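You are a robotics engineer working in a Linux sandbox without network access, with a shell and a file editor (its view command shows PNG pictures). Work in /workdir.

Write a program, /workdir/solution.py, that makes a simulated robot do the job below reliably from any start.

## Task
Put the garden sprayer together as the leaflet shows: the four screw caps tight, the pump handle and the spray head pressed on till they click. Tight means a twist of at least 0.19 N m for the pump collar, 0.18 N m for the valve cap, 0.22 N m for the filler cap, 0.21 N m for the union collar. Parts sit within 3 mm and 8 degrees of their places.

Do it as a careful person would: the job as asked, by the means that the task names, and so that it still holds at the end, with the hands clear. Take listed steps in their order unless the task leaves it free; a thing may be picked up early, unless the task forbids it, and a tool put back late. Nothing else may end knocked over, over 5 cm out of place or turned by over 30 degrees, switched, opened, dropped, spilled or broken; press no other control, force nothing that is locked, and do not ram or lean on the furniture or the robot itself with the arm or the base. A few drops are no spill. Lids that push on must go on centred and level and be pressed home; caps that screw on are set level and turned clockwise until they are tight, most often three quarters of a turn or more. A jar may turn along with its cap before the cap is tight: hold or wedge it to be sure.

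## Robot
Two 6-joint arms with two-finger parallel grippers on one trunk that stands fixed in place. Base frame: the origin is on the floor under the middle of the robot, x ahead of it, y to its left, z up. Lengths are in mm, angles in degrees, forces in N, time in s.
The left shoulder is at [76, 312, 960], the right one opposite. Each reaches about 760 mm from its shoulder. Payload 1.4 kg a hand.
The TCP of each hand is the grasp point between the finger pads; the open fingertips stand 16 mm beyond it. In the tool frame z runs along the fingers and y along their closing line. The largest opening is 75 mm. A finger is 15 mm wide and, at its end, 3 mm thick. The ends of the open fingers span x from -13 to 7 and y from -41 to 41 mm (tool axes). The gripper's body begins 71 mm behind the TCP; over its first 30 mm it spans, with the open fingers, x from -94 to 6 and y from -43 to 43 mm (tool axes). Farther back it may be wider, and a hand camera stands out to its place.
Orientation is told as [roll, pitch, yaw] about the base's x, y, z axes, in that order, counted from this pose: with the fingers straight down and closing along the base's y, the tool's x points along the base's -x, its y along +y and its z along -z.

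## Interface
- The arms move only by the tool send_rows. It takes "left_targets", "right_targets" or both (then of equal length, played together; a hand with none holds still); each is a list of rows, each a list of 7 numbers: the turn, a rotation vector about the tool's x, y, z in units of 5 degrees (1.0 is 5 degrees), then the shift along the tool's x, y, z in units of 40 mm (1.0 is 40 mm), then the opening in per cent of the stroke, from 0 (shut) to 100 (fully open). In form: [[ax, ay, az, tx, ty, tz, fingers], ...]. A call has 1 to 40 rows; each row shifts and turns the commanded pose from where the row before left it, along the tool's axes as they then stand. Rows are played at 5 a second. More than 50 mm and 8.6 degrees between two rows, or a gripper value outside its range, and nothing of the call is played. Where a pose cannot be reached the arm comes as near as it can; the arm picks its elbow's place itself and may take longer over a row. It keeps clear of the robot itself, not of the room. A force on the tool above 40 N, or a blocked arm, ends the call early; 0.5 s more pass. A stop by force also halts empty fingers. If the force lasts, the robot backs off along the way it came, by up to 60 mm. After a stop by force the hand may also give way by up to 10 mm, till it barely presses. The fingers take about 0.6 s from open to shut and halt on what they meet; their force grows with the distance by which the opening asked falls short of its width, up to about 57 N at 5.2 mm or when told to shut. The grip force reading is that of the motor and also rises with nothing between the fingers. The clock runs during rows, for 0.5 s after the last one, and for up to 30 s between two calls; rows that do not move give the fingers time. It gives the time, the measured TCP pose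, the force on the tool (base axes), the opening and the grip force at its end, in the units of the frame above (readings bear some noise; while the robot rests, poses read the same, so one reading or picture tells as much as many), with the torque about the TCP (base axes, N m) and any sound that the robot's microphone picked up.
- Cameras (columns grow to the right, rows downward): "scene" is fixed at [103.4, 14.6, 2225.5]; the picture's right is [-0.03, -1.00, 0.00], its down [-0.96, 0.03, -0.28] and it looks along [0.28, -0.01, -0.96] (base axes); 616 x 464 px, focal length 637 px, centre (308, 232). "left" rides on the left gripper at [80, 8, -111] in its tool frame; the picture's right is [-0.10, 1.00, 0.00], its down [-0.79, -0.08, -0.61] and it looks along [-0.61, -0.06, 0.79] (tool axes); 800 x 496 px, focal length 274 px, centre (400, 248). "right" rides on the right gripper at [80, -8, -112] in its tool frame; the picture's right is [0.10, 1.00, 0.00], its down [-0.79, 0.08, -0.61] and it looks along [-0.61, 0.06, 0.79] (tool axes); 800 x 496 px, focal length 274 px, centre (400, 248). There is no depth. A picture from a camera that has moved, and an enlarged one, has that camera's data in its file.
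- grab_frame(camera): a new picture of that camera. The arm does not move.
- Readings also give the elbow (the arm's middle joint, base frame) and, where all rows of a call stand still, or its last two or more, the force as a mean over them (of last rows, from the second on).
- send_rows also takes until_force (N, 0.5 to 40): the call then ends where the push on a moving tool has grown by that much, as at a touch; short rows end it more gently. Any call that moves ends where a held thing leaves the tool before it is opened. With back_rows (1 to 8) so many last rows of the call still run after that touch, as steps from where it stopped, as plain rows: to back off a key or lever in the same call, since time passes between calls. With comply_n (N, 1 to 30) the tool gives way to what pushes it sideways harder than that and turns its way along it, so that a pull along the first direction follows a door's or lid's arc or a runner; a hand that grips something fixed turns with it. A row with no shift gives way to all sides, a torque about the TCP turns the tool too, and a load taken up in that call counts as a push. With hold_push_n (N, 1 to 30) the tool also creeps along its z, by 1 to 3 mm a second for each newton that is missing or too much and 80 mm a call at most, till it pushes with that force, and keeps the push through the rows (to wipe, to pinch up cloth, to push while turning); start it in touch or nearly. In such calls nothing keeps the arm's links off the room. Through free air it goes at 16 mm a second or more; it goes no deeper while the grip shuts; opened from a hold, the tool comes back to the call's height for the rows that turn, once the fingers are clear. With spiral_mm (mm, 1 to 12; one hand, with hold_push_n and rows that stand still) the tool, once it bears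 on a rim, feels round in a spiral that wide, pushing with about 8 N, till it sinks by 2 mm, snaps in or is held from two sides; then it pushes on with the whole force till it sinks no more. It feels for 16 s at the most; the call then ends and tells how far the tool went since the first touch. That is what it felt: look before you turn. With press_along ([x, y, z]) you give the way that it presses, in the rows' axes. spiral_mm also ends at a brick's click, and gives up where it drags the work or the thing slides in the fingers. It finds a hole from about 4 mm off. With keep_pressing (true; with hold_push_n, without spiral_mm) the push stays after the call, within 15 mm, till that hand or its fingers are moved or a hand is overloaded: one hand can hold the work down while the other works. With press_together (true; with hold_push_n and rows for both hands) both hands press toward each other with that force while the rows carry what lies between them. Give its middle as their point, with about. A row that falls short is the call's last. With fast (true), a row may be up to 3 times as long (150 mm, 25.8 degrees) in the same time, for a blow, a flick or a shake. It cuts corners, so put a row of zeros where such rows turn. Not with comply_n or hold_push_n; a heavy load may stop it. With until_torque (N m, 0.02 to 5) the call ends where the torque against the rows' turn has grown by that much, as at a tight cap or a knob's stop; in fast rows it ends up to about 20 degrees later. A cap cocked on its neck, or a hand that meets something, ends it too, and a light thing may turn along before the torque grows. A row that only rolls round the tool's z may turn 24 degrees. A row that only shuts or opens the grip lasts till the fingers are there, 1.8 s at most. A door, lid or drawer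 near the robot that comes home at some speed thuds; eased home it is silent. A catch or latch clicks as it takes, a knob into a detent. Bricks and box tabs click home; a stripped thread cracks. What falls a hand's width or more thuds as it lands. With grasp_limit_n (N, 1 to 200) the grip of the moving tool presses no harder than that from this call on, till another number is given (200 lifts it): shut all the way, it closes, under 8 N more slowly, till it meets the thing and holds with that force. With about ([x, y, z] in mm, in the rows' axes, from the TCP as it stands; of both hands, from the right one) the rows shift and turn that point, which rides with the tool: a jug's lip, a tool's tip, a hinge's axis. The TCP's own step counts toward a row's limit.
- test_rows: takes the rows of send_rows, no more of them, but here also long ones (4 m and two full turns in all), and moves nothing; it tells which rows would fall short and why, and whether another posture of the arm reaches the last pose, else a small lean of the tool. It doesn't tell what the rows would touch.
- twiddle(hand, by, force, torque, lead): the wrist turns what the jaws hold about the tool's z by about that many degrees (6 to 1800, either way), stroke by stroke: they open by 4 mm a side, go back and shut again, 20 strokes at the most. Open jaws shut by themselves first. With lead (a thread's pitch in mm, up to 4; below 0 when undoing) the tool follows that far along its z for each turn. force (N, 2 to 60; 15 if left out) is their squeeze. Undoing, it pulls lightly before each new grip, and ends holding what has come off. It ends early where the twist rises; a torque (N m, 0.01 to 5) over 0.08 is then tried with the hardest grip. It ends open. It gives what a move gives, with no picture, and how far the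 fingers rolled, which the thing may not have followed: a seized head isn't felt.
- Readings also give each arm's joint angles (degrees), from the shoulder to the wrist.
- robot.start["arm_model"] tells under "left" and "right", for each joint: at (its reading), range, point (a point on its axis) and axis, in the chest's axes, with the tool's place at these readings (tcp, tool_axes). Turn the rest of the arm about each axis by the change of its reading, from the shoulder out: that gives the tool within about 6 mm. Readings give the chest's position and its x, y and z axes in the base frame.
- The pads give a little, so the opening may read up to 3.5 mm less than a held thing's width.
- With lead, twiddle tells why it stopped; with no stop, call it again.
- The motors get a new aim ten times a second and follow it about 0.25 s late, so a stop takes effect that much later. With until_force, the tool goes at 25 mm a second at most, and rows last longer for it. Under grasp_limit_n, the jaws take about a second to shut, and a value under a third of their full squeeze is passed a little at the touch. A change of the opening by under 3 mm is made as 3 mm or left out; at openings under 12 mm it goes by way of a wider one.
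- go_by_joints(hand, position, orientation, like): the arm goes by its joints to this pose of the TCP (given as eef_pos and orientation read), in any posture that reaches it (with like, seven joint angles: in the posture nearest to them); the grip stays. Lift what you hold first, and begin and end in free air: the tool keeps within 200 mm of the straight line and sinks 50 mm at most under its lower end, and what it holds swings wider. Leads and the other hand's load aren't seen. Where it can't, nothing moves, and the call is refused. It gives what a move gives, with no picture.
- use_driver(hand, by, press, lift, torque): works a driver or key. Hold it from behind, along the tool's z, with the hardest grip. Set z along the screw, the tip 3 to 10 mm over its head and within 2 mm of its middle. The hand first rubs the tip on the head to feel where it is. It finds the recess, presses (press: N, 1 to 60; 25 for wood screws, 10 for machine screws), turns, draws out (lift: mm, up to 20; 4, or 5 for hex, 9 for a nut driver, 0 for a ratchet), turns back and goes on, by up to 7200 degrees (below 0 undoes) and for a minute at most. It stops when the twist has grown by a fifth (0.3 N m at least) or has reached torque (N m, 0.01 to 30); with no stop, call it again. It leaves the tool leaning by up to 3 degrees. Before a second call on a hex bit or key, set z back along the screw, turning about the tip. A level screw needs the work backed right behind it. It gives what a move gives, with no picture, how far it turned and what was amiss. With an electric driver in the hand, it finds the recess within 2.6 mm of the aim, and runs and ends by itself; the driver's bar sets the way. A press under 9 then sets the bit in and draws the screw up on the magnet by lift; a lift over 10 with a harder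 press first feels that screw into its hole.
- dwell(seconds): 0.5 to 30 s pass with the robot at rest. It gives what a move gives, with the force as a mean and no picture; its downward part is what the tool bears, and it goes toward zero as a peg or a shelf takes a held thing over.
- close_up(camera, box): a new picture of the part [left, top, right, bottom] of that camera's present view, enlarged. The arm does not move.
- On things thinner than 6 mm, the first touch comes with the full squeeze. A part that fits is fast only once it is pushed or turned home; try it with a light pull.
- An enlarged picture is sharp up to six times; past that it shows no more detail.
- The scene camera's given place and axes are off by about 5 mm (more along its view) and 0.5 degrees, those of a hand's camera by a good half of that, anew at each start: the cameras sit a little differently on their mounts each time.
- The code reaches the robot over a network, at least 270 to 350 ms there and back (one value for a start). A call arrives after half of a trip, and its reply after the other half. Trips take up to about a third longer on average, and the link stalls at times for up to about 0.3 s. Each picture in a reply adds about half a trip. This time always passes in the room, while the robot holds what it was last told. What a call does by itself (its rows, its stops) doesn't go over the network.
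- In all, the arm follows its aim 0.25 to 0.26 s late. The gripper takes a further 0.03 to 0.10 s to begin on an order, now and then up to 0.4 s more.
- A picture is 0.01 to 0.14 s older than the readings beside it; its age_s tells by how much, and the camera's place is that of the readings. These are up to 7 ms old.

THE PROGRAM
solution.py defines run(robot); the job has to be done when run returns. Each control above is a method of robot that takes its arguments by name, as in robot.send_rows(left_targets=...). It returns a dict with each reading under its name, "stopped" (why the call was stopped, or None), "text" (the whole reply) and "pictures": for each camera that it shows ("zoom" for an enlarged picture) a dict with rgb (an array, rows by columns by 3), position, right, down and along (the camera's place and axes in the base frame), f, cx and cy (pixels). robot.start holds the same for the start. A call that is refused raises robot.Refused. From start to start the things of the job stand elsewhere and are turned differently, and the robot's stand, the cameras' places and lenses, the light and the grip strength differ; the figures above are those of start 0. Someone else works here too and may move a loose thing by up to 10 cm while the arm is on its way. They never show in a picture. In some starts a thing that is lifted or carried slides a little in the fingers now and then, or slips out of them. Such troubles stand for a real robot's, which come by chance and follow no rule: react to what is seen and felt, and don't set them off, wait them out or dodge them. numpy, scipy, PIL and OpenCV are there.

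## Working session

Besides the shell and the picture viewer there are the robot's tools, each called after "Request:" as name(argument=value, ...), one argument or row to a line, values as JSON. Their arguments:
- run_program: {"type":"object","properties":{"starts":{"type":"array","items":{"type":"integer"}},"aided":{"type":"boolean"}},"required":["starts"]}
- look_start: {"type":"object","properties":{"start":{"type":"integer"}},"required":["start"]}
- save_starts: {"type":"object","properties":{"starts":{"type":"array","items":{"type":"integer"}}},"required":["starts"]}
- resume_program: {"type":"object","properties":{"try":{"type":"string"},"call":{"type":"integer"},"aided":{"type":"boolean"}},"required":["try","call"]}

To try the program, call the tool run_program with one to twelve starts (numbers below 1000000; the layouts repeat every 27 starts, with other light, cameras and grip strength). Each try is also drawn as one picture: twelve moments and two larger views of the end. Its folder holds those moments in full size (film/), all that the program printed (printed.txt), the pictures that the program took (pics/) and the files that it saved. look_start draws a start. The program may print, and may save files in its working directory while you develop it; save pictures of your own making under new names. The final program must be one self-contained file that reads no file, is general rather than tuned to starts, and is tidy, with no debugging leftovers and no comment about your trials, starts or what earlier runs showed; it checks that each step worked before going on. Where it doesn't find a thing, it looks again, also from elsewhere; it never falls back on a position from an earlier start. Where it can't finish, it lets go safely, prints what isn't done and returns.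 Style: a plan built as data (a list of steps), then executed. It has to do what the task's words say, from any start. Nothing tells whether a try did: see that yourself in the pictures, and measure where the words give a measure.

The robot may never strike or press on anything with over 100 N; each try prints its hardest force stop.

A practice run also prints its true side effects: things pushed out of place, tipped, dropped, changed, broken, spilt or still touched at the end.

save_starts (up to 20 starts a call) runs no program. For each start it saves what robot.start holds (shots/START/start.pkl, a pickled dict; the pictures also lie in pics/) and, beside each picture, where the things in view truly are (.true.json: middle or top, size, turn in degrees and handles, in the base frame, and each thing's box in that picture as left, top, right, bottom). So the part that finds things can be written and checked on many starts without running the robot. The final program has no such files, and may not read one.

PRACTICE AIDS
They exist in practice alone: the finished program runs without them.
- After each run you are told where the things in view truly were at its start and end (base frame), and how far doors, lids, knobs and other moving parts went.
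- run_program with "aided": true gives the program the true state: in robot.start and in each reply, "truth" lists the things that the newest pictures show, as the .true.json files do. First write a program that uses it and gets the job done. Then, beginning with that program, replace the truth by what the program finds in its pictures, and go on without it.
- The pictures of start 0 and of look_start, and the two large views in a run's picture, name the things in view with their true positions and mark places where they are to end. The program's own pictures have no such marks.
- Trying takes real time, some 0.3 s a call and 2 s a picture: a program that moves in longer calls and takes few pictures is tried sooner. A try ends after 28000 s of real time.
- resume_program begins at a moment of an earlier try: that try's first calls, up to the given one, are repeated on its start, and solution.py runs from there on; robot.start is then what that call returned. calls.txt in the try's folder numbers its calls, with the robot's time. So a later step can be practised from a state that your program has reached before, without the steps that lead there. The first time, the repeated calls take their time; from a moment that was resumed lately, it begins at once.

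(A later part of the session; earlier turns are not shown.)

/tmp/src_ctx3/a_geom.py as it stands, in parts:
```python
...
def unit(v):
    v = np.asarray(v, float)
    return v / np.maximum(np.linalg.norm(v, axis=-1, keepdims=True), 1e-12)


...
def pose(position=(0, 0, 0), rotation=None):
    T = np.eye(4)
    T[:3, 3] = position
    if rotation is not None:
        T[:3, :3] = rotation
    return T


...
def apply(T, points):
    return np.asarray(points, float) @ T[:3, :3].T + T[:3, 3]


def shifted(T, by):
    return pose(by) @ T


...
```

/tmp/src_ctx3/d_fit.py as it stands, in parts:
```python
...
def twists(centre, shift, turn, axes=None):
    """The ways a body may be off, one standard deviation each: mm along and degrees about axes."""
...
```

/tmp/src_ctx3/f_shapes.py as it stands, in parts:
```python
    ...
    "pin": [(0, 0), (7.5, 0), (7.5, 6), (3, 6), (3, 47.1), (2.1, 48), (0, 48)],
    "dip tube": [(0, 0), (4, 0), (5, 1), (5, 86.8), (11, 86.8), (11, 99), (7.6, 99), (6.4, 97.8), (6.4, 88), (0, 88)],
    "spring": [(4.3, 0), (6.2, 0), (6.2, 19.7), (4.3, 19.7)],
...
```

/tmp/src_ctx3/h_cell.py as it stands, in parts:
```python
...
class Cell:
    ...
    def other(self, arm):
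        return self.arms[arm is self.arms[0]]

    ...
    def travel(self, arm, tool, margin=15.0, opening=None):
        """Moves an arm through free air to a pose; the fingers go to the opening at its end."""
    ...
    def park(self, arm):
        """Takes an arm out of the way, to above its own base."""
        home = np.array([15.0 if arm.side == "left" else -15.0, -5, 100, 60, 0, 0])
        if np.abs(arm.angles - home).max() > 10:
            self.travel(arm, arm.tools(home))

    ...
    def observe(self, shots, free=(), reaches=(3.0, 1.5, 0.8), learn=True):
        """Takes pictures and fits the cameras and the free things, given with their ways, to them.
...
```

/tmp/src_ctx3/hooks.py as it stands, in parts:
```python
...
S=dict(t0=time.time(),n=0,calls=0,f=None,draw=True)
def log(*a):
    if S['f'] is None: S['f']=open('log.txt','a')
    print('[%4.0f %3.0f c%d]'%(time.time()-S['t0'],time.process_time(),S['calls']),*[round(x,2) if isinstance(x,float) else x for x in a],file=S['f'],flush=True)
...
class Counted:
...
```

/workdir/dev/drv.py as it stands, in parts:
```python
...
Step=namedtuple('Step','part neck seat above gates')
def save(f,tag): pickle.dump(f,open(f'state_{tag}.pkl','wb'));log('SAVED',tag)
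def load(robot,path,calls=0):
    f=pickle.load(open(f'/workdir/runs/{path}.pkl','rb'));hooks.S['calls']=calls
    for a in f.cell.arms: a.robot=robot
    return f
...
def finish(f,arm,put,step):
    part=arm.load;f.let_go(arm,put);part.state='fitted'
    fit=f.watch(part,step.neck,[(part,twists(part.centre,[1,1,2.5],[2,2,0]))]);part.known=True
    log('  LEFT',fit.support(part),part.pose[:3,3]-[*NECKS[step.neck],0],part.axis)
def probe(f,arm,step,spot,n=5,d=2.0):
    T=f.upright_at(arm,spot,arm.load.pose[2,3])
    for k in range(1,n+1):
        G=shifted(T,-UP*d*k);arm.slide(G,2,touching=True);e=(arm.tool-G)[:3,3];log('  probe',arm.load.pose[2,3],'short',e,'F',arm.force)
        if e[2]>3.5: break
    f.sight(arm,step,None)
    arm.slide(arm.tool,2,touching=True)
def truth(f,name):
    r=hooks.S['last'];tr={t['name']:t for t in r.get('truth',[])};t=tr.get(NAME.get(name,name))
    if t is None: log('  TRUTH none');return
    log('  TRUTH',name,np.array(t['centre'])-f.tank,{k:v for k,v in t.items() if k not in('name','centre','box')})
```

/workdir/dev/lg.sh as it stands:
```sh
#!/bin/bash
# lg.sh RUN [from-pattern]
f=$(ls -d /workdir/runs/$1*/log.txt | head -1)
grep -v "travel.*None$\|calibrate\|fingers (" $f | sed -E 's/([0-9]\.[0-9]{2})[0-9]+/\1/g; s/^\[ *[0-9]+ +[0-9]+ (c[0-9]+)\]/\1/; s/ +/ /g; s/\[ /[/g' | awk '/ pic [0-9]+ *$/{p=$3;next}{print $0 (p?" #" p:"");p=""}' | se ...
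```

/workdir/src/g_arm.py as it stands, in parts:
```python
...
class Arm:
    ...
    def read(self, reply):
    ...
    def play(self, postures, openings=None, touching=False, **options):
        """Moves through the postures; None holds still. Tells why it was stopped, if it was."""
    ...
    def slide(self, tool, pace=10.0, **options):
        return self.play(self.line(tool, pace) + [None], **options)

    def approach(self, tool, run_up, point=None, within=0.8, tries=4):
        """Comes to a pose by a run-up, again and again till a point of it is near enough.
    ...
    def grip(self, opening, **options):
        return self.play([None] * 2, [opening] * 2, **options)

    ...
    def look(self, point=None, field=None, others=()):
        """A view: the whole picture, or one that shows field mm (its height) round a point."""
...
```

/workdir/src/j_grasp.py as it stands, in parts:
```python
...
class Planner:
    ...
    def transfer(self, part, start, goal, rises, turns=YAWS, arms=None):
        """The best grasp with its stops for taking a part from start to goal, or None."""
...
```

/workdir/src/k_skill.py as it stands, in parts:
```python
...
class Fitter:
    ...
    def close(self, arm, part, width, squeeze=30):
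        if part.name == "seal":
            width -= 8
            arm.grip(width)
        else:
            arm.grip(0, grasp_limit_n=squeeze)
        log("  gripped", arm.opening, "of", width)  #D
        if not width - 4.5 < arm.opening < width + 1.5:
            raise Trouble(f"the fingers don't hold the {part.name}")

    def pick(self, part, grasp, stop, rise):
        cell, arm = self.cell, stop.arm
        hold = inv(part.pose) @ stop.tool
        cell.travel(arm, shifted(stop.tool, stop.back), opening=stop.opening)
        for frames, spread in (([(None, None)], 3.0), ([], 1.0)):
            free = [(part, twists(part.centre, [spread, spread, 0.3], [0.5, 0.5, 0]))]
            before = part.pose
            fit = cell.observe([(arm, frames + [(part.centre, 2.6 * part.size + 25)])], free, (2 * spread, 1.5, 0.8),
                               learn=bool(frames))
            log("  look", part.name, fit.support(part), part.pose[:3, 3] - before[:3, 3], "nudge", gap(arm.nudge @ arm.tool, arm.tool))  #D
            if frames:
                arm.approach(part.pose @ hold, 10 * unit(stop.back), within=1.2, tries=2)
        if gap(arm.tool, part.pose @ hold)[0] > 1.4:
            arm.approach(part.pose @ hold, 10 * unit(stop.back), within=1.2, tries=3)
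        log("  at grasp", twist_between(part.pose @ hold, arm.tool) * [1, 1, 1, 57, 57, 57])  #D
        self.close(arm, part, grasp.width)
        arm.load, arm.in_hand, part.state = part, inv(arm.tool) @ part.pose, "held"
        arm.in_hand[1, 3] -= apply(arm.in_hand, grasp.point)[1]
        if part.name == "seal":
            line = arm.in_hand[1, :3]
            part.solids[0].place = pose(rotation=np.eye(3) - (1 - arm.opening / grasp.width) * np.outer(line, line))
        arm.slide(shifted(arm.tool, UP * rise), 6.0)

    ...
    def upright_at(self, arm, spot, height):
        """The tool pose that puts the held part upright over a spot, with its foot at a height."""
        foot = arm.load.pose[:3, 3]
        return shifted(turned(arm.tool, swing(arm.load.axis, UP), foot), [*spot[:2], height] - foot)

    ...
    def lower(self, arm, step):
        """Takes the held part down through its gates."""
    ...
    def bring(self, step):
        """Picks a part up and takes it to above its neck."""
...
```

```bash
cd /workdir; dev/lg.sh 013 | head -150
```

```text
c22 sieve right (42, 46.5, 8, 6.0) 0.51 0.66 [0.46 27.25 106.27 6.55 -1.67 1.23] [34.37 30.35 85.35 24.49 2.41 -3.3 ]
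c25 look sieve (0.97, 224) [-1. -0.43 0.74] nudge (0.90, 0.23) #1
c26 approach [0.71 -0.44 -0.35] 0.27 [-0.06 -0. 0.14 -0.83 -0.27 -0.5 ]
c27 look sieve (0.93, 181) [0.25 0.4 -0.09] nudge (1.59, 0.29) #2
c27 at grasp [1.17 -0.66 -0.26 -0.31 -0.25 0.01]
c28 gripped 32.5 of 34.2
c33 sight (0.92, 280) None off [-2.31 1. 863.44] lean [-0.74 -0.77] F [-2.1 -1.5 -0.8] hand [32.9 0.32 41.72] #3
c34 approach [2.58 -3.14 0.57] 0.94 [0.14 -0.09 0.66 -1.18 -0.66 -0.32]
c35 approach [0.64 -1.33 -0.98] 0.42 [0.13 0.05 0.04 -0.51 0.37 0.31]
c36 approach [0.83 -0.42 0.14] 0.32 [0.07 0.08 0.1 -0.47 0.33 -0.09]
c37 approach [0.45 -0.5 1.05] 0.29 [-0.06 -0.07 0.74 -1.3 0.42 -0.09]
c39 sight (0.98, 273) None off [0.14 -0.55 856.01] lean [0.25 -0.07] F [-0.5 -0.1 1.3] hand [32.82 0.32 41.83] #4
c39 gate 853 0
c42 sight (0.92, 223) None off [0.57 -0.27 849.05] lean [0.05 0.57] F [-0.5 -1. 0.9] hand [32.49 0.18 42.15] #5
c47 LEFT (0.98, 190) [0.66 -0.11 818.9 ] [-0. 0. 1.] #6
c47 TRUTH sieve [-29. 76. 840.] {'size': [34.0, 34.0, 43.0], 'yaw': 27.0, 'tilt': 0, 'foot_top_z': [819.0, 862.0]}
c47 SAVED sieve
c47 seal right (42, 15.5, 8, 5.5) 0.52 0.77 [54.08 48.52 75.79 15.64 -3.82 4.05] [25.38 27.57 89.02 23.5 2.05 -2.38]
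c51 look seal (0.95, 198) [0.49 0.53 0.07] nudge (3.35, 0.57) #7
c52 approach [-0.27 -0.52 -1.48] 0.39 [-0.09 -0.01 0. -0.42 0.59 0.27]
c53 look seal (0.74, 124) [-0.04 -0.53 0.12] nudge (3.71, 0.55) #8
c54 approach [-0.14 -0.77 -0.08] 0.15 [0.04 0.12 -0.07 -0.55 0.32 -0.56]
c54 at grasp [-0.14 -0.77 -0.08 -0.03 0.14 0.04]
c55 gripped 32.8 of 32.6
c60 sight (0.26, 228) None off [-6.5 -2.32 868.79] lean [-0.82 -3.03] F [2.2 1.8 -0.7] hand [14.29 1.54 13.42] #9
c61 approach [0.89 0.05 1.14] 0.25 [-0.01 -0.1 0.66 -0.96 -0.36 -0.66]
c62 approach [0.64 0.12 0.44] 0.21 [0.03 -0.2 0.84 -1.12 0.57 -0.38]
c64 sight (0.35, 220) None off [2.08 0.92 855.06] lean [-0.81 2.76] F [-0.4 0.3 1.7] hand [15.11 1.9 16.17] #10
c65 approach [-0.38 0.58 -0.2 ] 0.27 [-0.13 -0.08 0.46 -0.75 0.61 0.18]
c67 sight (0.35, 238) None off [0.77 1.8 855.29] lean [-1.05 2.04] F [-0.7 -0.7 1.1] hand [15.16 2.17 18.59] #11
c68 approach [0.48 -0.2 -0.34] 0.23 [-0.07 -0.06 0.31 -0.45 0.15 -0.55]
c70 sight (0.34, 249) None off [2.58 0.27 855.01] lean [-0.51 3.21] F [-0.2 1.2 0.5] hand [14.91 2.06 21.79] #12
c70 gate 855 0
c73 sight (0.37, 178) None off [0.54 1.26 852.28] lean [2.23 -4.15] F [-2.3 -1.2 -0.8] hand [13.12 1.76 22.05] #13
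c74 approach [-0.71 0.53 -0.29] 0.33 [-0.11 -0.05 0.36 -0.67 0.52 -0.46]
c75 approach [0.29 0.28 0.58] 0.11 [-0.08 -0.17 0.8 -1.08 0.05 -0.59]
c77 sight (0.19, 246) None off [2.19 0.82 858.19] lean [-0.88 2.73] F [-0.2 1. 1.7] hand [12.73 1.42 23.29] #14
c78 approach [0.34 -0.02 0.81] 0.32 [0.04 0.03 0.42 -0.64 0.25 0.46]
c80 sight (0.22, 256) None off [2.24 0.36 857.55] lean [-0.37 2.26] F [0.4 -0.7 2.1] hand [11.83 0.95 25.03] #15
c81 approach [0.34 0.74 0.72] 0.05 [-0.14 -0.17 0.87 -1.07 0.55 0.4 ]
c82 approach [0.76 -0.01 0.93] 0.08 [-0.06 -0.19 0.98 -1.17 -0.02 -0.04]
c83 approach [0.52 0.92 0.03] 0.06 [-0.08 -0.31 0.99 -1.06 0.01 -0.08]
c84 approach [0.83 -0.37 0.05] 0.11 [-0.03 -0.21 0.8 -0.88 -0.05 -0.01]
c86 sight (0.30, 271) None off [2.47 0.61 855.05] lean [-0.78 3.56] F [-1.1 0.4 0.3] hand [11.79 0.49 28.26] #16
c86 gate 855 1
c89 sight (0.23, 182) None off [0.93 0.8 851.56] lean [-0.98 1.9 ] F [-3.7 -1.9 0.1] hand [10.1 0.43 29.27] #17
c94 LEFT (0.33, 197) [-0.34 0.26 851.87] [-0.02 0.01 1. ] #18
c94 TRUTH seal [-111. 230. 768.] {'size': [41.0, 41.0, 12.0], 'yaw': -52.0, 'tilt': 0, 'foot_top_z': [762.0, 774.0]}
c94 SAVED seal
c94 pin right (42, 31.0, 8, 25.0) 0.52 0.67 [44.55 32.58 101.43 6.13 -4.1 4.36] [31.34 42.31 63.78 34.02 -1.96 1.97]
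c98 look pin (0.98, 124) [-0.27 -0.38 0.14] nudge (1.33, 0.21) #19
c99 approach [-1.19 1.04 0.76] 0.45 [-0.04 -0.06 0.49 -1.08 0.01 0.36]
c100 approach [1.32 -1.4 0.15] 0.34 [0.06 -0.06 0.46 -1.01 0.44 -0.38]
c101 look pin (0.95, 92) [0.5 0.4 -0.28] nudge (2.12, 0.19) #20
c102 approach [0.19 -0.09 0.12] 0.26 [0.01 -0.11 0.71 -1.42 0.39 0.41]
c102 at grasp [0.19 -0.09 0.12 -0.13 0.17 -0.15]
c103 gripped 4.8 of 6
c108 sight (0.80, 107) None off [-0.17 -0.85 865.91] lean [0.06 -0.23] F [-3.6 -2.6 -1.1] hand [22.36 0.35 30.44] #21
c109 approach [0.62 -0.56 1.94] 0.12 [0.1 -0.02 0.79 -0.86 -0.4 0.03]
c110 approach [-0.44 0.26 -0.1 ] 0.14 [0.02 -0.12 0.78 -0.9 0.13 0.01]
c112 sight (0.90, 111) None off [-0.56 0.52 857.33] lean [0.37 0.01] F [0.3 -0.6 1.9] hand [21.73 0.24 31.04] #22
c112 gate 855 0
c115 sight (0.89, 77) None off [-0.24 -0.54 850.72] lean [0.06 -0.44] F [-0.6 -0.9 1.5] hand [21.93 0.32 30.92] #23
c120 LEFT (0.95, 106) [0.28 -0.22 840.26] [0. -0. 1.] #24
c120 TRUTH pin [42. 76. 864.] {'size': [15.0, 15.0, 48.0], 'yaw': 28.0, 'tilt': 0, 'foot_top_z': [840.0, 888.0]}
c120 SAVED pin
c120 dip tube right (35, 99.0, 8, 8.5) 0.52 0.65 [2.73 34.63 75.9 36.42 2.99 -4.98] [17.64 26.1 87.83 32.8 0.12 -0.99]
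c124 look dip tube (0.88, 128) [-0.13 -0.22 0.36] nudge (1.62, 0.35) #25
c125 approach [0.62 -0.71 -0.06] 0.21 [-0. 0.12 -0.22 -0.27 -0.46 -0.73]
c126 look dip tube (0.87, 87) [-0.23 0.05 0.27] nudge (1.91, 0.40) #26
c126 at grasp [1.17 0.5 0.07 -0.08 -0.09 -0.04]
c127 gripped 20.7 of 22
c132 sight (0.85, 210) None off [-1.07 -0.88 867.65] lean [0.16 0.12] F [0.5 0.4 0.2] hand [58.36 -0.37 87.9 ] #27
c133 approach [1.76 -0.39 1.77] 0.17 [-0.02 -0.1 0.47 -0.61 0.64 -0.29]
c134 approach [0.3 0.21 -0.34] 0.1 [0.08 -0.1 0.2 -0.41 0.47 -0.25]
c136 sight (0.84, 233) None off [0.24 0.37 856.7 ] lean [0.03 -0.02] F [1.5 -0.2 1.6] hand [58.25 -0.41 87.97] #28
c136 gate 855 0
c139 sight (0.86, 230) None off [0.31 0.06 853.29] lean [0.04 -0. ] F [1.1 0.5 1.4] hand [58.22 -0.42 88.01] #29
c140 approach [0.51 0.14 0.79] 0.03 [0.04 -0.15 0.51 -0.67 0.09 -0.32]
c142 sight (0.88, 228) None off [0.31 0.04 858.57] lean [0. -0.05] F [-0.3 -0.5 1.1] hand [58.23 -0.34 87.98] #30
c142 gate 855 1
c145 sight (0.86, 220) None off [-0.53 -0.25 849.92] lean [0.09 -0.07] F [-2.4 -0.4 0. ] hand [58.42 -0.44 87.94] #31
c150 LEFT (0.83, 137) [0.58 -0.98 769.45] [-0. 0. 1.] #32
c150 TRUTH dip tube [0. -76. 818.] {'size': [22.0, 22.0, 99.0], 'yaw': -81.0, 'tilt': 0, 'foot_top_z': [769.0, 868.0]}
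c150 SAVED dip
c150 spring left (50, 21.7, 8, 7.0) 0.56 0.65 [-5.65 31.56 114.6 -14.53 -9.28 6.76] [-33.38 38.96 75.42 16.42 4.3 -4.7 ]
c154 look spring (0.76, 123) [1.1 -1.16 -0.5 ] nudge (3.30, 0.35) #33
c155 approach [0.52 -0.38 -0.39] 0.38 [0.06 0.37 -0.3 -0.29 0.57 0.44]
c156 look spring (0.62, 98) [1.94 -1.16 0.32] nudge (6.55, 0.32) #34
c157 approach [-0.4 -0.01 0.4 ] 0.28 [0.11 0.59 -0.31 -0.62 0.36 -0.24]
c157 at grasp [-0.4 -0.01 0.4 -0.14 0.12 0.2 ]
c158 gripped 10.9 of 12.4
c163 sight (0.66, 74) (0.96, 96) off [1.59 -0.23 900.04] lean [0.69 0.17] F [-2.1 0. 0. ] hand [15.78 -0.41 24.25] #35
c164 approach [0.96 -0.57 0.31] 0.16 [0.06 0.23 0.67 -1.49 0.46 0.48]
c165 approach [-0.46 0.27 -0.25] 0.16 [0.14 0.47 0.14 -1.16 -0.6 0.56]
c167 sight (0.66, 75) (0.97, 104) off [-0.16 0.4 891.49] lean [0.17 -0.21] F [0.4 0.3 1. ] hand [15.78 -0.51 24.19] #36
c167 gate 888.2 0
c170 sight (0.74, 77) (0.98, 76) off [-0.02 0.29 884.15] lean [0.08 -0.07] F [-0.8 -0.5 1.5] hand [15.81 -0.51 24.14] #37
c171 approach [0.52 0.3 -0.46] 0.3 [0.05 0.43 -0. -0.75 0.38 -0. ]
c173 sight (0.73, 71) (0.9, 30) off [0.57 0.35 856.83] lean [-0.68 -0.9 ] F [0.7 -0.5 1.3] hand [15.66 -0.4 23.66] #38
c173 gate 855 0
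c176 sight (0.68, 47) (0.96, 30) off [0.53 0.22 850.3 ] lean [-1.27 -0.68] F [3. -1. 0.5] hand [17.69 -0.24 22.78] #39
c181 LEFT (0.85, 61) [-0.86 -0.9 845.94] [-0. -0.03 1. ] #40
c181 TRUTH spring [41. 75. 856.] {'size': [13.0, 13.0, 20.0], 'yaw': 127.0, 'tilt': 0, 'foot_top_z': [846.0, 866.0]}
c181 SAVED spring
c181 barrel left (50, 92.8, 8, 9.0) 0.53 0.69 [-12.41 -4.51 138.45 -2.98 3.53 -4.05] [-41.55 40.62 70.75 19.53 2.85 -3.53]
c185 look barrel (0.91, 223) [0.44 -0.09 0.45] nudge (1.39, 0.41) #41
c186 approach [-1.15 -0.22 -0.1 ] 0.19 [0.06 0.59 -0.03 -1.49 0.65 0.52]
c187 look barrel (0.86, 163) [0.06 -0.05 -0.23] nudge (1.23, 0.51) #42
c187 at grasp [-1.29 0.29 0.26 -0.1 0.36 -0.09]
c188 gripped 44.8 of 45.8
c193 sight (0.89, 277) (0.32, 92) off [-0.17 -1.22 872.21] lean [0.1 -0.68] F [3. -3.3 0. ] hand [71.4 -1.28 68.04] #43
c194 approach [0.52 0.42 -1.72] 0.17 [0.04 0.33 -0.34 -0.56 0.59 0.56]
c195 approach [0.18 0.72 1. ] 0.3 [0.17 0.07 0.71 -1.69 0.12 0.08]
c196 approach [0.01 0.73 -2.32] 0.09 [0.08 0.21 -0.13 -0.9 0.22 0.05]
c197 approach [0.6 0.21 0.64] 0.23 [0.09 0.46 -0.05 -0.93 0.17 0.03]
c199 sight (0.86, 291) (0.29, 88) off [0.08 0.28 867.15] lean [0.12 0.21] F [1. -0.2 0.5] hand [71.44 -1.26 67.98] #44
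c199 gate 864 0
c202 sight (0.85, 256) (0.45, 81) off [-0.03 0.3 861.25] lean [0.12 0.3 ] F [0.4 0.7 0.9] hand [71.61 -1.17 67.82] #45
c203 approach [0.72 0.91 1.28] 0.14 [0.1 0.32 0.35 -1.39 0.12 0.03]
c204 approach [-0.1 0.55 1.08] 0.12 [0.09 0.41 0.22 -1.37 0.02 0.11]
c205 approach [0. 0.03 0.79] 0.07 [0.09 0.35 0.31 -1.38 -0.42 0.08]
c207 sight (0.84, 261) None off [0.85 0.51 855.41] lean [-0.1 -0.04] F [0. 0.1 0.9] hand [71.73 -1.2 67.66] #46
c208 approach [-0.63 -0.06 -1.17] 0.12 [0.12 0.38 -0.13 -0.98 0.03 0.12]
c209 approach [-0.24 -0.36 1.43] 0.12 [0.21 0.36 0.44 -1.53 0.07 0.08]
c210 approach [-0.14 -0.23 -0.95] 0.14 [0.2 0.4 -0.17 -0.86 0.08 0.06]
c212 sight (0.85, 259) None off [-0.06 0. 853.2 ] lean [-0.02 0.1 ] F [-0.2 -1. 1. ] hand [71.69 -1.13 67.68] #47
c212 gate 852 0
c215 sight (0.86, 272) None off [-0.73 0.54 847.63] lean [0.06 0.12] F [-2.6 1.6 -0.7] hand [71.53 -1.18 67.84] #48
c217 probe 778.75 short [-0.53 0.61 -0.06] F [-2.4 2.7 0.4]
c218 probe 776.57 short [-0.36 0.56 -0.22] F [-1.9 2. 0.4]
c219 probe 774.98 short [0.04 0.22 0.17] F [0.8 -0.6 2. ]
c220 probe 773.49 short [0.05 0.21 0.68] F [-0.5 0. 1.2]
c222 sight (0.90, 178) None off [0.56 -0.75 773.53] lean [0.16 0.23] F [-0.5 0. 1.2] hand [71.3 -1.17 68.27] #49
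c227 LEFT (0.94, 229) [0.1 -0.52 772.47] [-0. 0. 1.] #50
c227 TRUTH barrel [0. 0. 818.] {'size': [46.0, 46.0, 93.0], 'yaw': -162.0, 'tilt': 0, 'foot_top_z': [772.0, 865.0]}
c227 SAVED barrel
c227 riser right (50, 54.0, 8, 16.0) 0.57 0.51 [-6.63 48.77 71.41 12.46 -4.11 3.06] [16.97 14.42 102.19 16.05 0.96 -0.86]
c231 look riser (0.93, 158) [-0.27 -0.73 -0.17] nudge (1.06, 0.63) #51
c232 approach [-0.33 -0.22 -0.58] 0.55 [0.02 -0.32 0.62 -1.04 -0.49 -0.78]
c233 look riser (0.95, 119) [0.07 -0.23 -0.05] nudge (0.90, 0.67) #52
c233 at grasp [-0.54 0.83 -0.66 -0.04 0.38 0.12]
c234 gripped 9.8 of 11.0
c239 sight (0.92, 157) (0.87, 90) off [-2.51 2.43 879.01] lean [-0.79 -0.02] F [1. 0.3 -0.5] hand [41.66 0.36 42.22] #53
c240 approach [1.21 -2.14 1.06] 0.74 [0.05 -0.3 0.34 -0.56 -0.37 -0.85]
c241 approach [-0.28 -0.95 -0.17] 0.2 [0.08 -0.28 0.22 -0.59 0.44 -0.29]
c242 approach [0.22 -0.47 0.11] 0.18 [0.02 -0.42 0.52 -0.87 0.4 0.31]
c244 sight (0.92, 164) (0.89, 86) off [0.55 -1.15 869.16] lean [0.21 -0.13] F [-0.4 0. 1.5] hand [41.77 0.36 41.97] #54
c245 approach [0.14 -0.34 -0.41] 0.15 [0.15 -0.45 0.44 -0.75 -0.17 0.3 ]
c247 sight (0.89, 165) (0.84, 86) off [0.9 -0.39 869.23] lean [-0.03 0.12] F [0.8 0.3 0.9] hand [41.45 0.34 42.17] #55
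```

```bash
cd /workdir; dev/lg.sh 013 | tail -n +151 | grep -v approach; tail -1 runs/013*/log.txt; python - <<'E'
import cv2,numpy as np
d='/workdir/runs/013_start1/dbg/'
a=cv2.imread(d+'007.jpg');b=cv2.imread(d+'008.jpg');print(a.shape,b.shape)
cv2.imwrite('/tmp/a.jpg',np.hstack([a[:,800:],b]))
E
```

```text
c250 sight (0.91, 173) (0.89, 84) off [-1.01 0.99 870.52] lean [-0.01 0.17] F [0.2 0.1 1.2] hand [41.76 0.35 41.96] #56
c250 gate 867.2 0
c253 sight (0.91, 145) (0.87, 81) off [0.49 -0.44 862.86] lean [0.16 0.23] F [-2.8 -0.8 -0.1] hand [41.85 0.42 41.96] #57
c255 probe 858.24 short [1.12 0.18 1.62] F [-3.9 -0.6 2.9]
c256 probe 857.85 short [1.78 0.38 3.21] F [-3.9 -1.4 5.9]
c257 probe 857.18 short [2.39 0.56 4.47] F [-3.9 -0.8 7.6]
c259 sight (0.97, 116) None off [1.94 -0.31 858.5 ] lean [0.12 -0.5 ] F [-3.9 -0.8 7.6] hand [43.19 0.55 40.23] #58
c264 LEFT (0.98, 157) [1.29 0.01 858.53] [-0. -0. 1.] #59
c264 TRUTH riser [2. -76. 889.] {'size': [21.0, 21.0, 62.0], 'yaw': -139.0, 'tilt': 0, 'foot_top_z': [858.0, 920.0]}
c264 SAVED riser
c264 rod left (50, 107.0, 8, 40.5) 0.52 0.63 [-21.14 31.6 87.2 11.76 2.51 -3.27] [-41.3 38.47 67.04 25.03 2.7 -3.3 ]
c268 look rod (0.95, 136) [0.64 -0.18 -0.32] nudge (1.20, 0.15) #60
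c270 look rod (0.98, 84) [0.07 0.03 0.24] nudge (1.51, 0.23) #61
c270 at grasp [-0.65 0.16 0.77 -0.05 0.26 -0.05]
c271 gripped 8.7 of 9.8
c276 sight (0.87, 175) (0.91, 57) off [-0.1 -0.58 885.7 ] lean [0.46 0.27] F [-4. 2.8 -1. ] hand [82.6 -0.58 74.91] #62
c282 sight (0.93, 172) (0.88, 59) off [-0.72 1.14 873.54] lean [-0.19 -0.08] F [2.9 -1.9 1.4] hand [82.71 -0.63 75.45] #63
c285 sight (0.91, 171) (0.88, 59) off [-0.09 0.6 874.94] lean [-0.14 0.04] F [3.1 -2.6 1.1] hand [82.71 -0.58 75.59] #64
c285 gate 872.5 0
c288 sight (0.93, 176) (0.87, 64) off [-0.18 0.4 869.07] lean [-0.18 -0.03] F [0.6 0.3 0.9] hand [82.73 -0.57 75.32] #65
c290 probe 793.49 short [-1.23 0.79 -1.53] F [-2. 1.8 0.3]
c291 probe 792.75 short [-0.85 -0.17 -0.29] F [-0.8 -0.4 1.5]
c292 probe 789.49 short [-0.66 0.13 -1.56] F [-2.9 1.7 -0.9]
c293 probe 788.01 short [-0.58 1.04 -1.02] F [-2. 2.6 -0.4]
c294 probe 786.63 short [-0.58 0.65 -0.4 ] F [-2.1 3. 0.1]
c295 probe 783.58 short [-0.88 0.86 -1.46] F [0.2 0.2 0.9]
c296 probe 782.33 short [-1. 0.96 -0.71] F [-1.3 1.2 1. ]
c297 probe 781.78 short [-0.64 0.46 0.73] F [0.6 -0.4 1.1]
c299 sight (0.88, 53) None off [-0.06 -0.72 780. ] lean [0.1 -0.09] F [0.6 -0.4 1.1] hand [83.77 -0.74 76.15] #66
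c304 LEFT (0.93, 138) [-0.1 -0.57 776.41] [-0. 0. 1.] #67
c304 TRUTH rod [0. 0. 846.] {'size': [25.0, 25.0, 140.0], 'yaw': -110.0, 'tilt': 0, 'foot_top_z': [776.0, 916.0]}
c304 SAVED rod
[ 406  60 c304] SAVED rod
(496, 1600, 3) (496, 800, 3)
```

View /tmp/a.jpg

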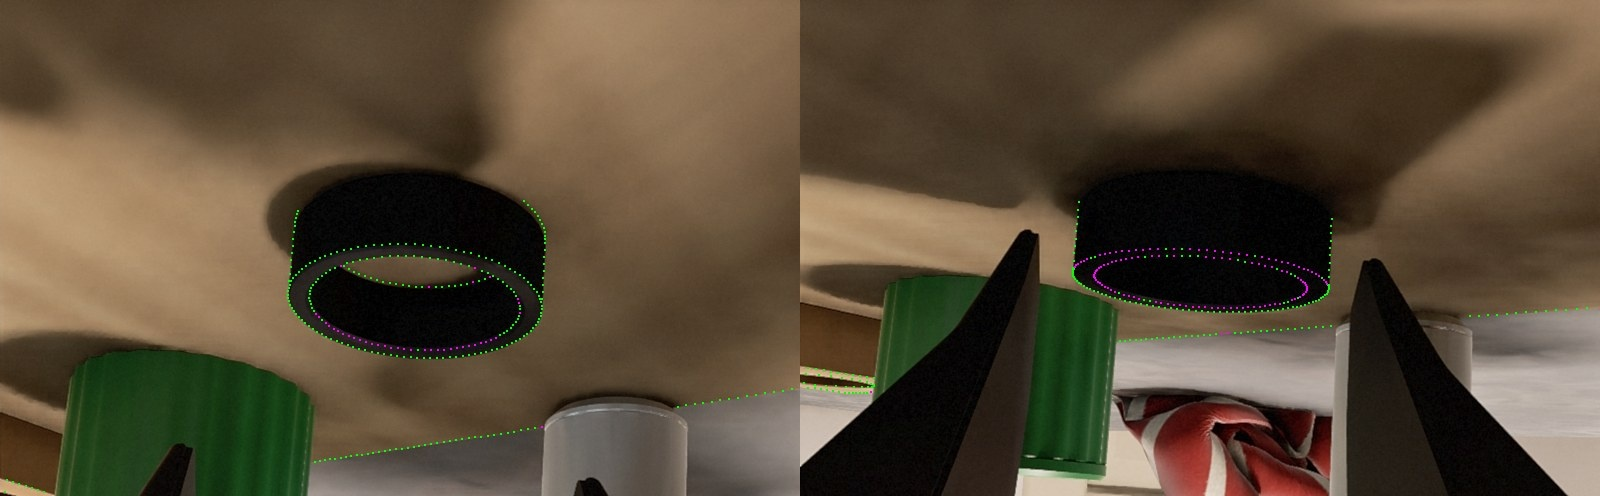

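```bash
cd /workdir; cat > solution.py <<'E'
import sys; sys.path.insert(0,'/workdir/dev')
from drv import *
def run(robot):
    robot=hooks.Counted(robot)
    f=load(robot,'013_start1/state_sieve',47);c=f.cell;part=c.parts['seal']
    grasp,pick,put=f.planner.transfer(part,part.pose,pose([0,0,852]),(28,20));arm=pick.arm
    c.park(c.other(arm));hold=inv(part.pose)@pick.tool;ims=[]
    c.travel(arm,shifted(pick.tool,pick.back),opening=pick.opening+6)
    def snap(tag):
        r=hooks.S['last'];log(tag,arm.opening,r[arm.side+'_finger_force']);v=arm.look(apply(arm.tool,[0,0,10]),75);truth(f,'seal')
        ims.append(cv2.resize((255*(v.rgb/255.)**.6).astype('u1'),(533,330)))
    for how in(dict(opening=32.6),dict(opening=0,grasp_limit_n=3),dict(opening=0,grasp_limit_n=6),dict(opening=0,grasp_limit_n=25)):
        c.observe([(arm,[(None,None),(part.centre,80)])],[(part,twists(part.centre,[4,4,0.1],[.1,.1,0]))],(8,2,.8))
        T=shifted(part.pose@hold,-2*UP);arm.approach(T,10*unit(pick.back))
        arm.grip(**how);snap(('shut',how));arm.play([None]*5);snap('wait')
        arm.slide(shifted(arm.tool,UP*15),5);snap('up')
        arm.slide(T,4);arm.grip(pick.opening+6,grasp_limit_n=200);arm.slide(shifted(T,pick.back),8)
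    cv2.imwrite('m.jpg',np.vstack([np.hstack(ims[i:i+3]) for i in range(0,12,3)])[...,::-1])
E
```

```text
(no output)
```

Request:
resume_program(
  try="013_start1",
  call=47,
  aided=true,
)

```text
start 1: the program ran to its end; ended at 211 s after 56 calls; force stops 0; side effects: none; picture: runs/014_start1/film.png
truly, at the start (base frame, mm): neck seal middle [385.0, 146.0, 768.0], turned -55.0 degrees; pump barrel middle [391.0, 236.0, 808.0], turned -132.0 degrees; piston rod middle [560.0, 112.0, 832.0], turned -90.0 degrees; guide bush middle [302.0, 177.0, 770.0], turned -165.0 degrees; valve pin middle [396.0, 27.0, 786.0], turned 38.0 degrees; valve spring middle [505.0, 235.0, 772.0], turned 137.0 degrees; filler sieve middle [505.0, -301.0, 783.0], turned -11.0 degrees; dip tube middle [560.0, -273.0, 811.0], turned -90.0 degrees; brass riser middle [642.0, -378.0, 793.0], turned -169.0 degrees; pump collar middle [475.0, 182.0, 783.0], turned -90.0 degrees; pump handle middle [628.0, 178.0, 777.0], turned -149.0 degrees; valve cap middle [301.0, 27.0, 775.0], turned -166.0 degrees; filler cap middle [291.0, -227.0, 774.0], turned 26.0 degrees; union collar middle [287.0, -156.0, 778.0], turned -159.0 degrees; spray head middle [404.0, -268.0, 773.0], turned 92.0 degrees; green tube middle [382.0, -684.0, 754.0]
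truly, at the end (base frame, mm): neck seal middle [381.0, 142.0, 768.0], turned -52.0 degrees; pump barrel middle [391.0, 236.0, 808.0], turned -132.0 degrees; piston rod middle [560.0, 112.0, 832.0], turned -90.0 degrees; guide bush middle [302.0, 177.0, 770.0], turned -165.0 degrees; valve pin middle [396.0, 27.0, 786.0], turned 38.0 degrees; valve spring middle [505.0, 235.0, 772.0], turned 137.0 degrees; filler sieve middle [470.0, -7.0, 840.0], turned 27.0 degrees; dip tube middle [560.0, -273.0, 811.0], turned -90.0 degrees; brass riser middle [642.0, -378.0, 793.0], turned -169.0 degrees; pump collar middle [475.0, 182.0, 783.0], turned -90.0 degrees; pump handle middle [628.0, 178.0, 777.0], turned -149.0 degrees; valve cap middle [301.0, 27.0, 775.0], turned -166.0 degrees; union collar middle [287.0, -156.0, 778.0], turned -159.0 degrees; spray head middle [404.0, -268.0, 773.0], turned 92.0 degrees; sprayer tank middle [500.0, -83.0, 809.0], turned -90.0 degrees; garden sprayer board middle [545.0, -83.0, 773.0], turned -90.0 degrees
```

```bash
cd /workdir; dev/lg.sh 014 . 140| grep -v approach
```

```text
c53 ('shut', {'opening': 32.6}) 31.1 1.7
c54 TRUTH seal [-116. 231. 768.] {'size': [41.0, 41.0, 12.0], 'yaw': -54.0, 'tilt': 0, 'foot_top_z': [762.0, 774.0]}
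c55 wait 31.1 1.4
c56 TRUTH seal [-116. 231. 768.] {'size': [41.0, 41.0, 12.0], 'yaw': -54.0, 'tilt': 0, 'foot_top_z': [762.0, 774.0]}
c57 up 31.1 0.8
c58 TRUTH seal [-116. 231. 780.] {'size': [41.0, 41.0, 12.0], 'yaw': -53.0, 'tilt': 1, 'foot_top_z': [773.0, 786.0]}
c67 ('shut', {'opening': 0, 'grasp_limit_n': 3}) 24.9 0.9
c68 TRUTH seal [-115. 231. 768.] {'size': [41.0, 41.0, 12.0], 'yaw': -52.0, 'tilt': 0, 'foot_top_z': [762.0, 774.0]}
c69 wait 22.7 3.7
c70 TRUTH seal [-115. 231. 768.] {'size': [41.0, 41.0, 12.0], 'yaw': -52.0, 'tilt': 0, 'foot_top_z': [762.0, 774.0]}
c71 up 22.7 3.7
c72 TRUTH seal [-115. 231. 782.] {'size': [41.0, 41.0, 12.0], 'yaw': -52.0, 'tilt': 0, 'foot_top_z': [775.0, 788.0]}
c81 ('shut', {'opening': 0, 'grasp_limit_n': 6}) 21.0 6.3
c82 TRUTH seal [-118. 228. 768.] {'size': [41.0, 41.0, 12.0], 'yaw': -52.0, 'tilt': 1, 'foot_top_z': [762.0, 775.0]}
c83 wait 21.0 6.2
c84 TRUTH seal [-117. 228. 768.] {'size': [41.0, 41.0, 12.0], 'yaw': -52.0, 'tilt': 1, 'foot_top_z': [762.0, 775.0]}
c85 up 21.0 6.5
c86 TRUTH seal [-118. 228. 782.] {'size': [41.0, 41.0, 12.0], 'yaw': -52.0, 'tilt': 1, 'foot_top_z': [776.0, 789.0]}
c95 ('shut', {'opening': 0, 'grasp_limit_n': 25}) 18.2 21.1
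c96 TRUTH seal [-119. 226. 768.] {'size': [41.0, 41.0, 12.0], 'yaw': -52.0, 'tilt': 0, 'foot_top_z': [762.0, 774.0]}
c97 wait 18.2 21.0
c98 TRUTH seal [-119. 226. 768.] {'size': [41.0, 41.0, 12.0], 'yaw': -52.0, 'tilt': 0, 'foot_top_z': [762.0, 774.0]}
c99 up 18.5 21.1
c100 TRUTH seal [-119. 226. 783.] {'size': [41.0, 41.0, 12.0], 'yaw': -52.0, 'tilt': 0, 'foot_top_z': [776.0, 789.0]}
```

View /workdir/runs/014_start1/m.jpg

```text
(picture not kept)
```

```bash
cd /workdir; python - <<'E'
def sub(f,a,b,n=1):
    s=open(f).read(); assert a in s,(f,a); open(f,'w').write(s.replace(a,b,n))
k='src/k_skill.py'
sub(k,'''            width -= 8
            arm.grip(width)
        else:
            arm.grip(0, grasp_limit_n=squeeze)
''','''            width, squeeze = width / 2 + 1, 12
        arm.grip(0, grasp_limit_n=squeeze)
''')
sub(k,"(1 - arm.opening / grasp.width)","(1 - (arm.opening + 0.5) / grasp.width)")
sub('src/f_shapes.py','[(0, 0), (4, 0), (5, 1), (5, 86.8), (11, 86.8), (11, 99)','[(0, 0), (4, 0), (5, 1), (5, 86.2), (11, 86.2), (11, 99)')
E
cat > solution.py <<'E'
import sys; sys.path.insert(0,'/workdir/dev')
from drv import *
def run(robot):
    robot=hooks.Counted(robot)
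    f=load(robot,'013_start1/state_sieve',47);c=f.cell
    for step,pr in((Step('seal','pump',852,855,[(855,None)]),0),(Step('pin','valve',840.2,855,[(855,None)]),0),
                 (Step('dip tube','union',769.4,855,[(855,None)]),0),(Step('spring','valve',846.2,888.2,[(888.2,'pin'),(855,'pin')]),0),
                 (Step('barrel','pump',779.8,864,[(864,'seal'),(852,None)]),1),(Step('riser','union',858.5,868.4,[(868.4,'dip tube')]),0),
                 (Step('rod','pump',783.8,872.6,[(872.6,'barrel')]),0),(Step('bush','pump',864.3,923.8,[(923.8,'rod'),(872.6,'barrel')]),1)):
        arm,put=f.bring(step)
        spot=f.lower(arm,step)
        arm.slide(f.upright_at(arm,spot,step.seat+(1 if step.part!='seal' else -.5)),5,touching=True)
        if pr: probe(f,arm,step,spot,3)
        finish(f,arm,put,step);truth(f,step.part);save(f,step.part.split()[0])
E
```

```text
(no output)
```

Request:
resume_program(
  try="013_start1",
  call=47,
  aided=true,
)

```text
start 1: the program ran to its end; ended at 765 s after 349 calls; force stops 0; side effects: none; picture: runs/015_start1/film.png
truly, at the start (base frame, mm): neck seal middle [385.0, 146.0, 768.0], turned -55.0 degrees; pump barrel middle [391.0, 236.0, 808.0], turned -132.0 degrees; piston rod middle [560.0, 112.0, 832.0], turned -90.0 degrees; guide bush middle [302.0, 177.0, 770.0], turned -165.0 degrees; valve pin middle [396.0, 27.0, 786.0], turned 38.0 degrees; valve spring middle [505.0, 235.0, 772.0], turned 137.0 degrees; filler sieve middle [505.0, -301.0, 783.0], turned -11.0 degrees; dip tube middle [560.0, -273.0, 811.0], turned -90.0 degrees; brass riser middle [642.0, -378.0, 793.0], turned -169.0 degrees; pump collar middle [475.0, 182.0, 783.0], turned -90.0 degrees; pump handle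 middle [628.0, 178.0, 777.0], turned -149.0 degrees; valve cap middle [301.0, 27.0, 775.0], turned -166.0 degrees; filler cap middle [291.0, -227.0, 774.0], turned 26.0 degrees; union collar middle [287.0, -156.0, 778.0], turned -159.0 degrees; spray head middle [404.0, -268.0, 773.0], turned 92.0 degrees; green tube middle [382.0, -684.0, 754.0]
truly, at the end (base frame, mm): neck seal middle [501.0, -83.0, 858.0], turned -74.0 degrees; pump barrel middle [501.0, -83.0, 826.0], turned -162.0 degrees; piston rod middle [501.0, -82.0, 854.0], turned -110.0 degrees; guide bush middle [502.0, -83.0, 873.0], turned 165.0 degrees; valve pin middle [543.0, -7.0, 864.0], turned 9.0 degrees; valve spring middle [543.0, -6.0, 856.0], turned 140.0 degrees; filler sieve middle [471.0, -8.0, 840.0], turned 27.0 degrees; dip tube middle [500.0, -160.0, 818.0], turned -70.0 degrees; brass riser middle [500.0, -160.0, 889.0], turned -139.0 degrees; pump collar middle [475.0, 182.0, 783.0], turned -90.0 degrees; pump handle middle [628.0, 178.0, 777.0], turned -149.0 degrees; valve cap middle [301.0, 27.0, 775.0], turned -166.0 degrees; filler cap middle [291.0, -227.0, 774.0], turned 26.0 degrees; union collar middle [287.0, -156.0, 778.0], turned -159.0 degrees; spray head middle [404.0, -268.0, 773.0], turned 92.0 degrees; sprayer tank middle [501.0, -83.0, 809.0], turned -90.0 degrees
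```

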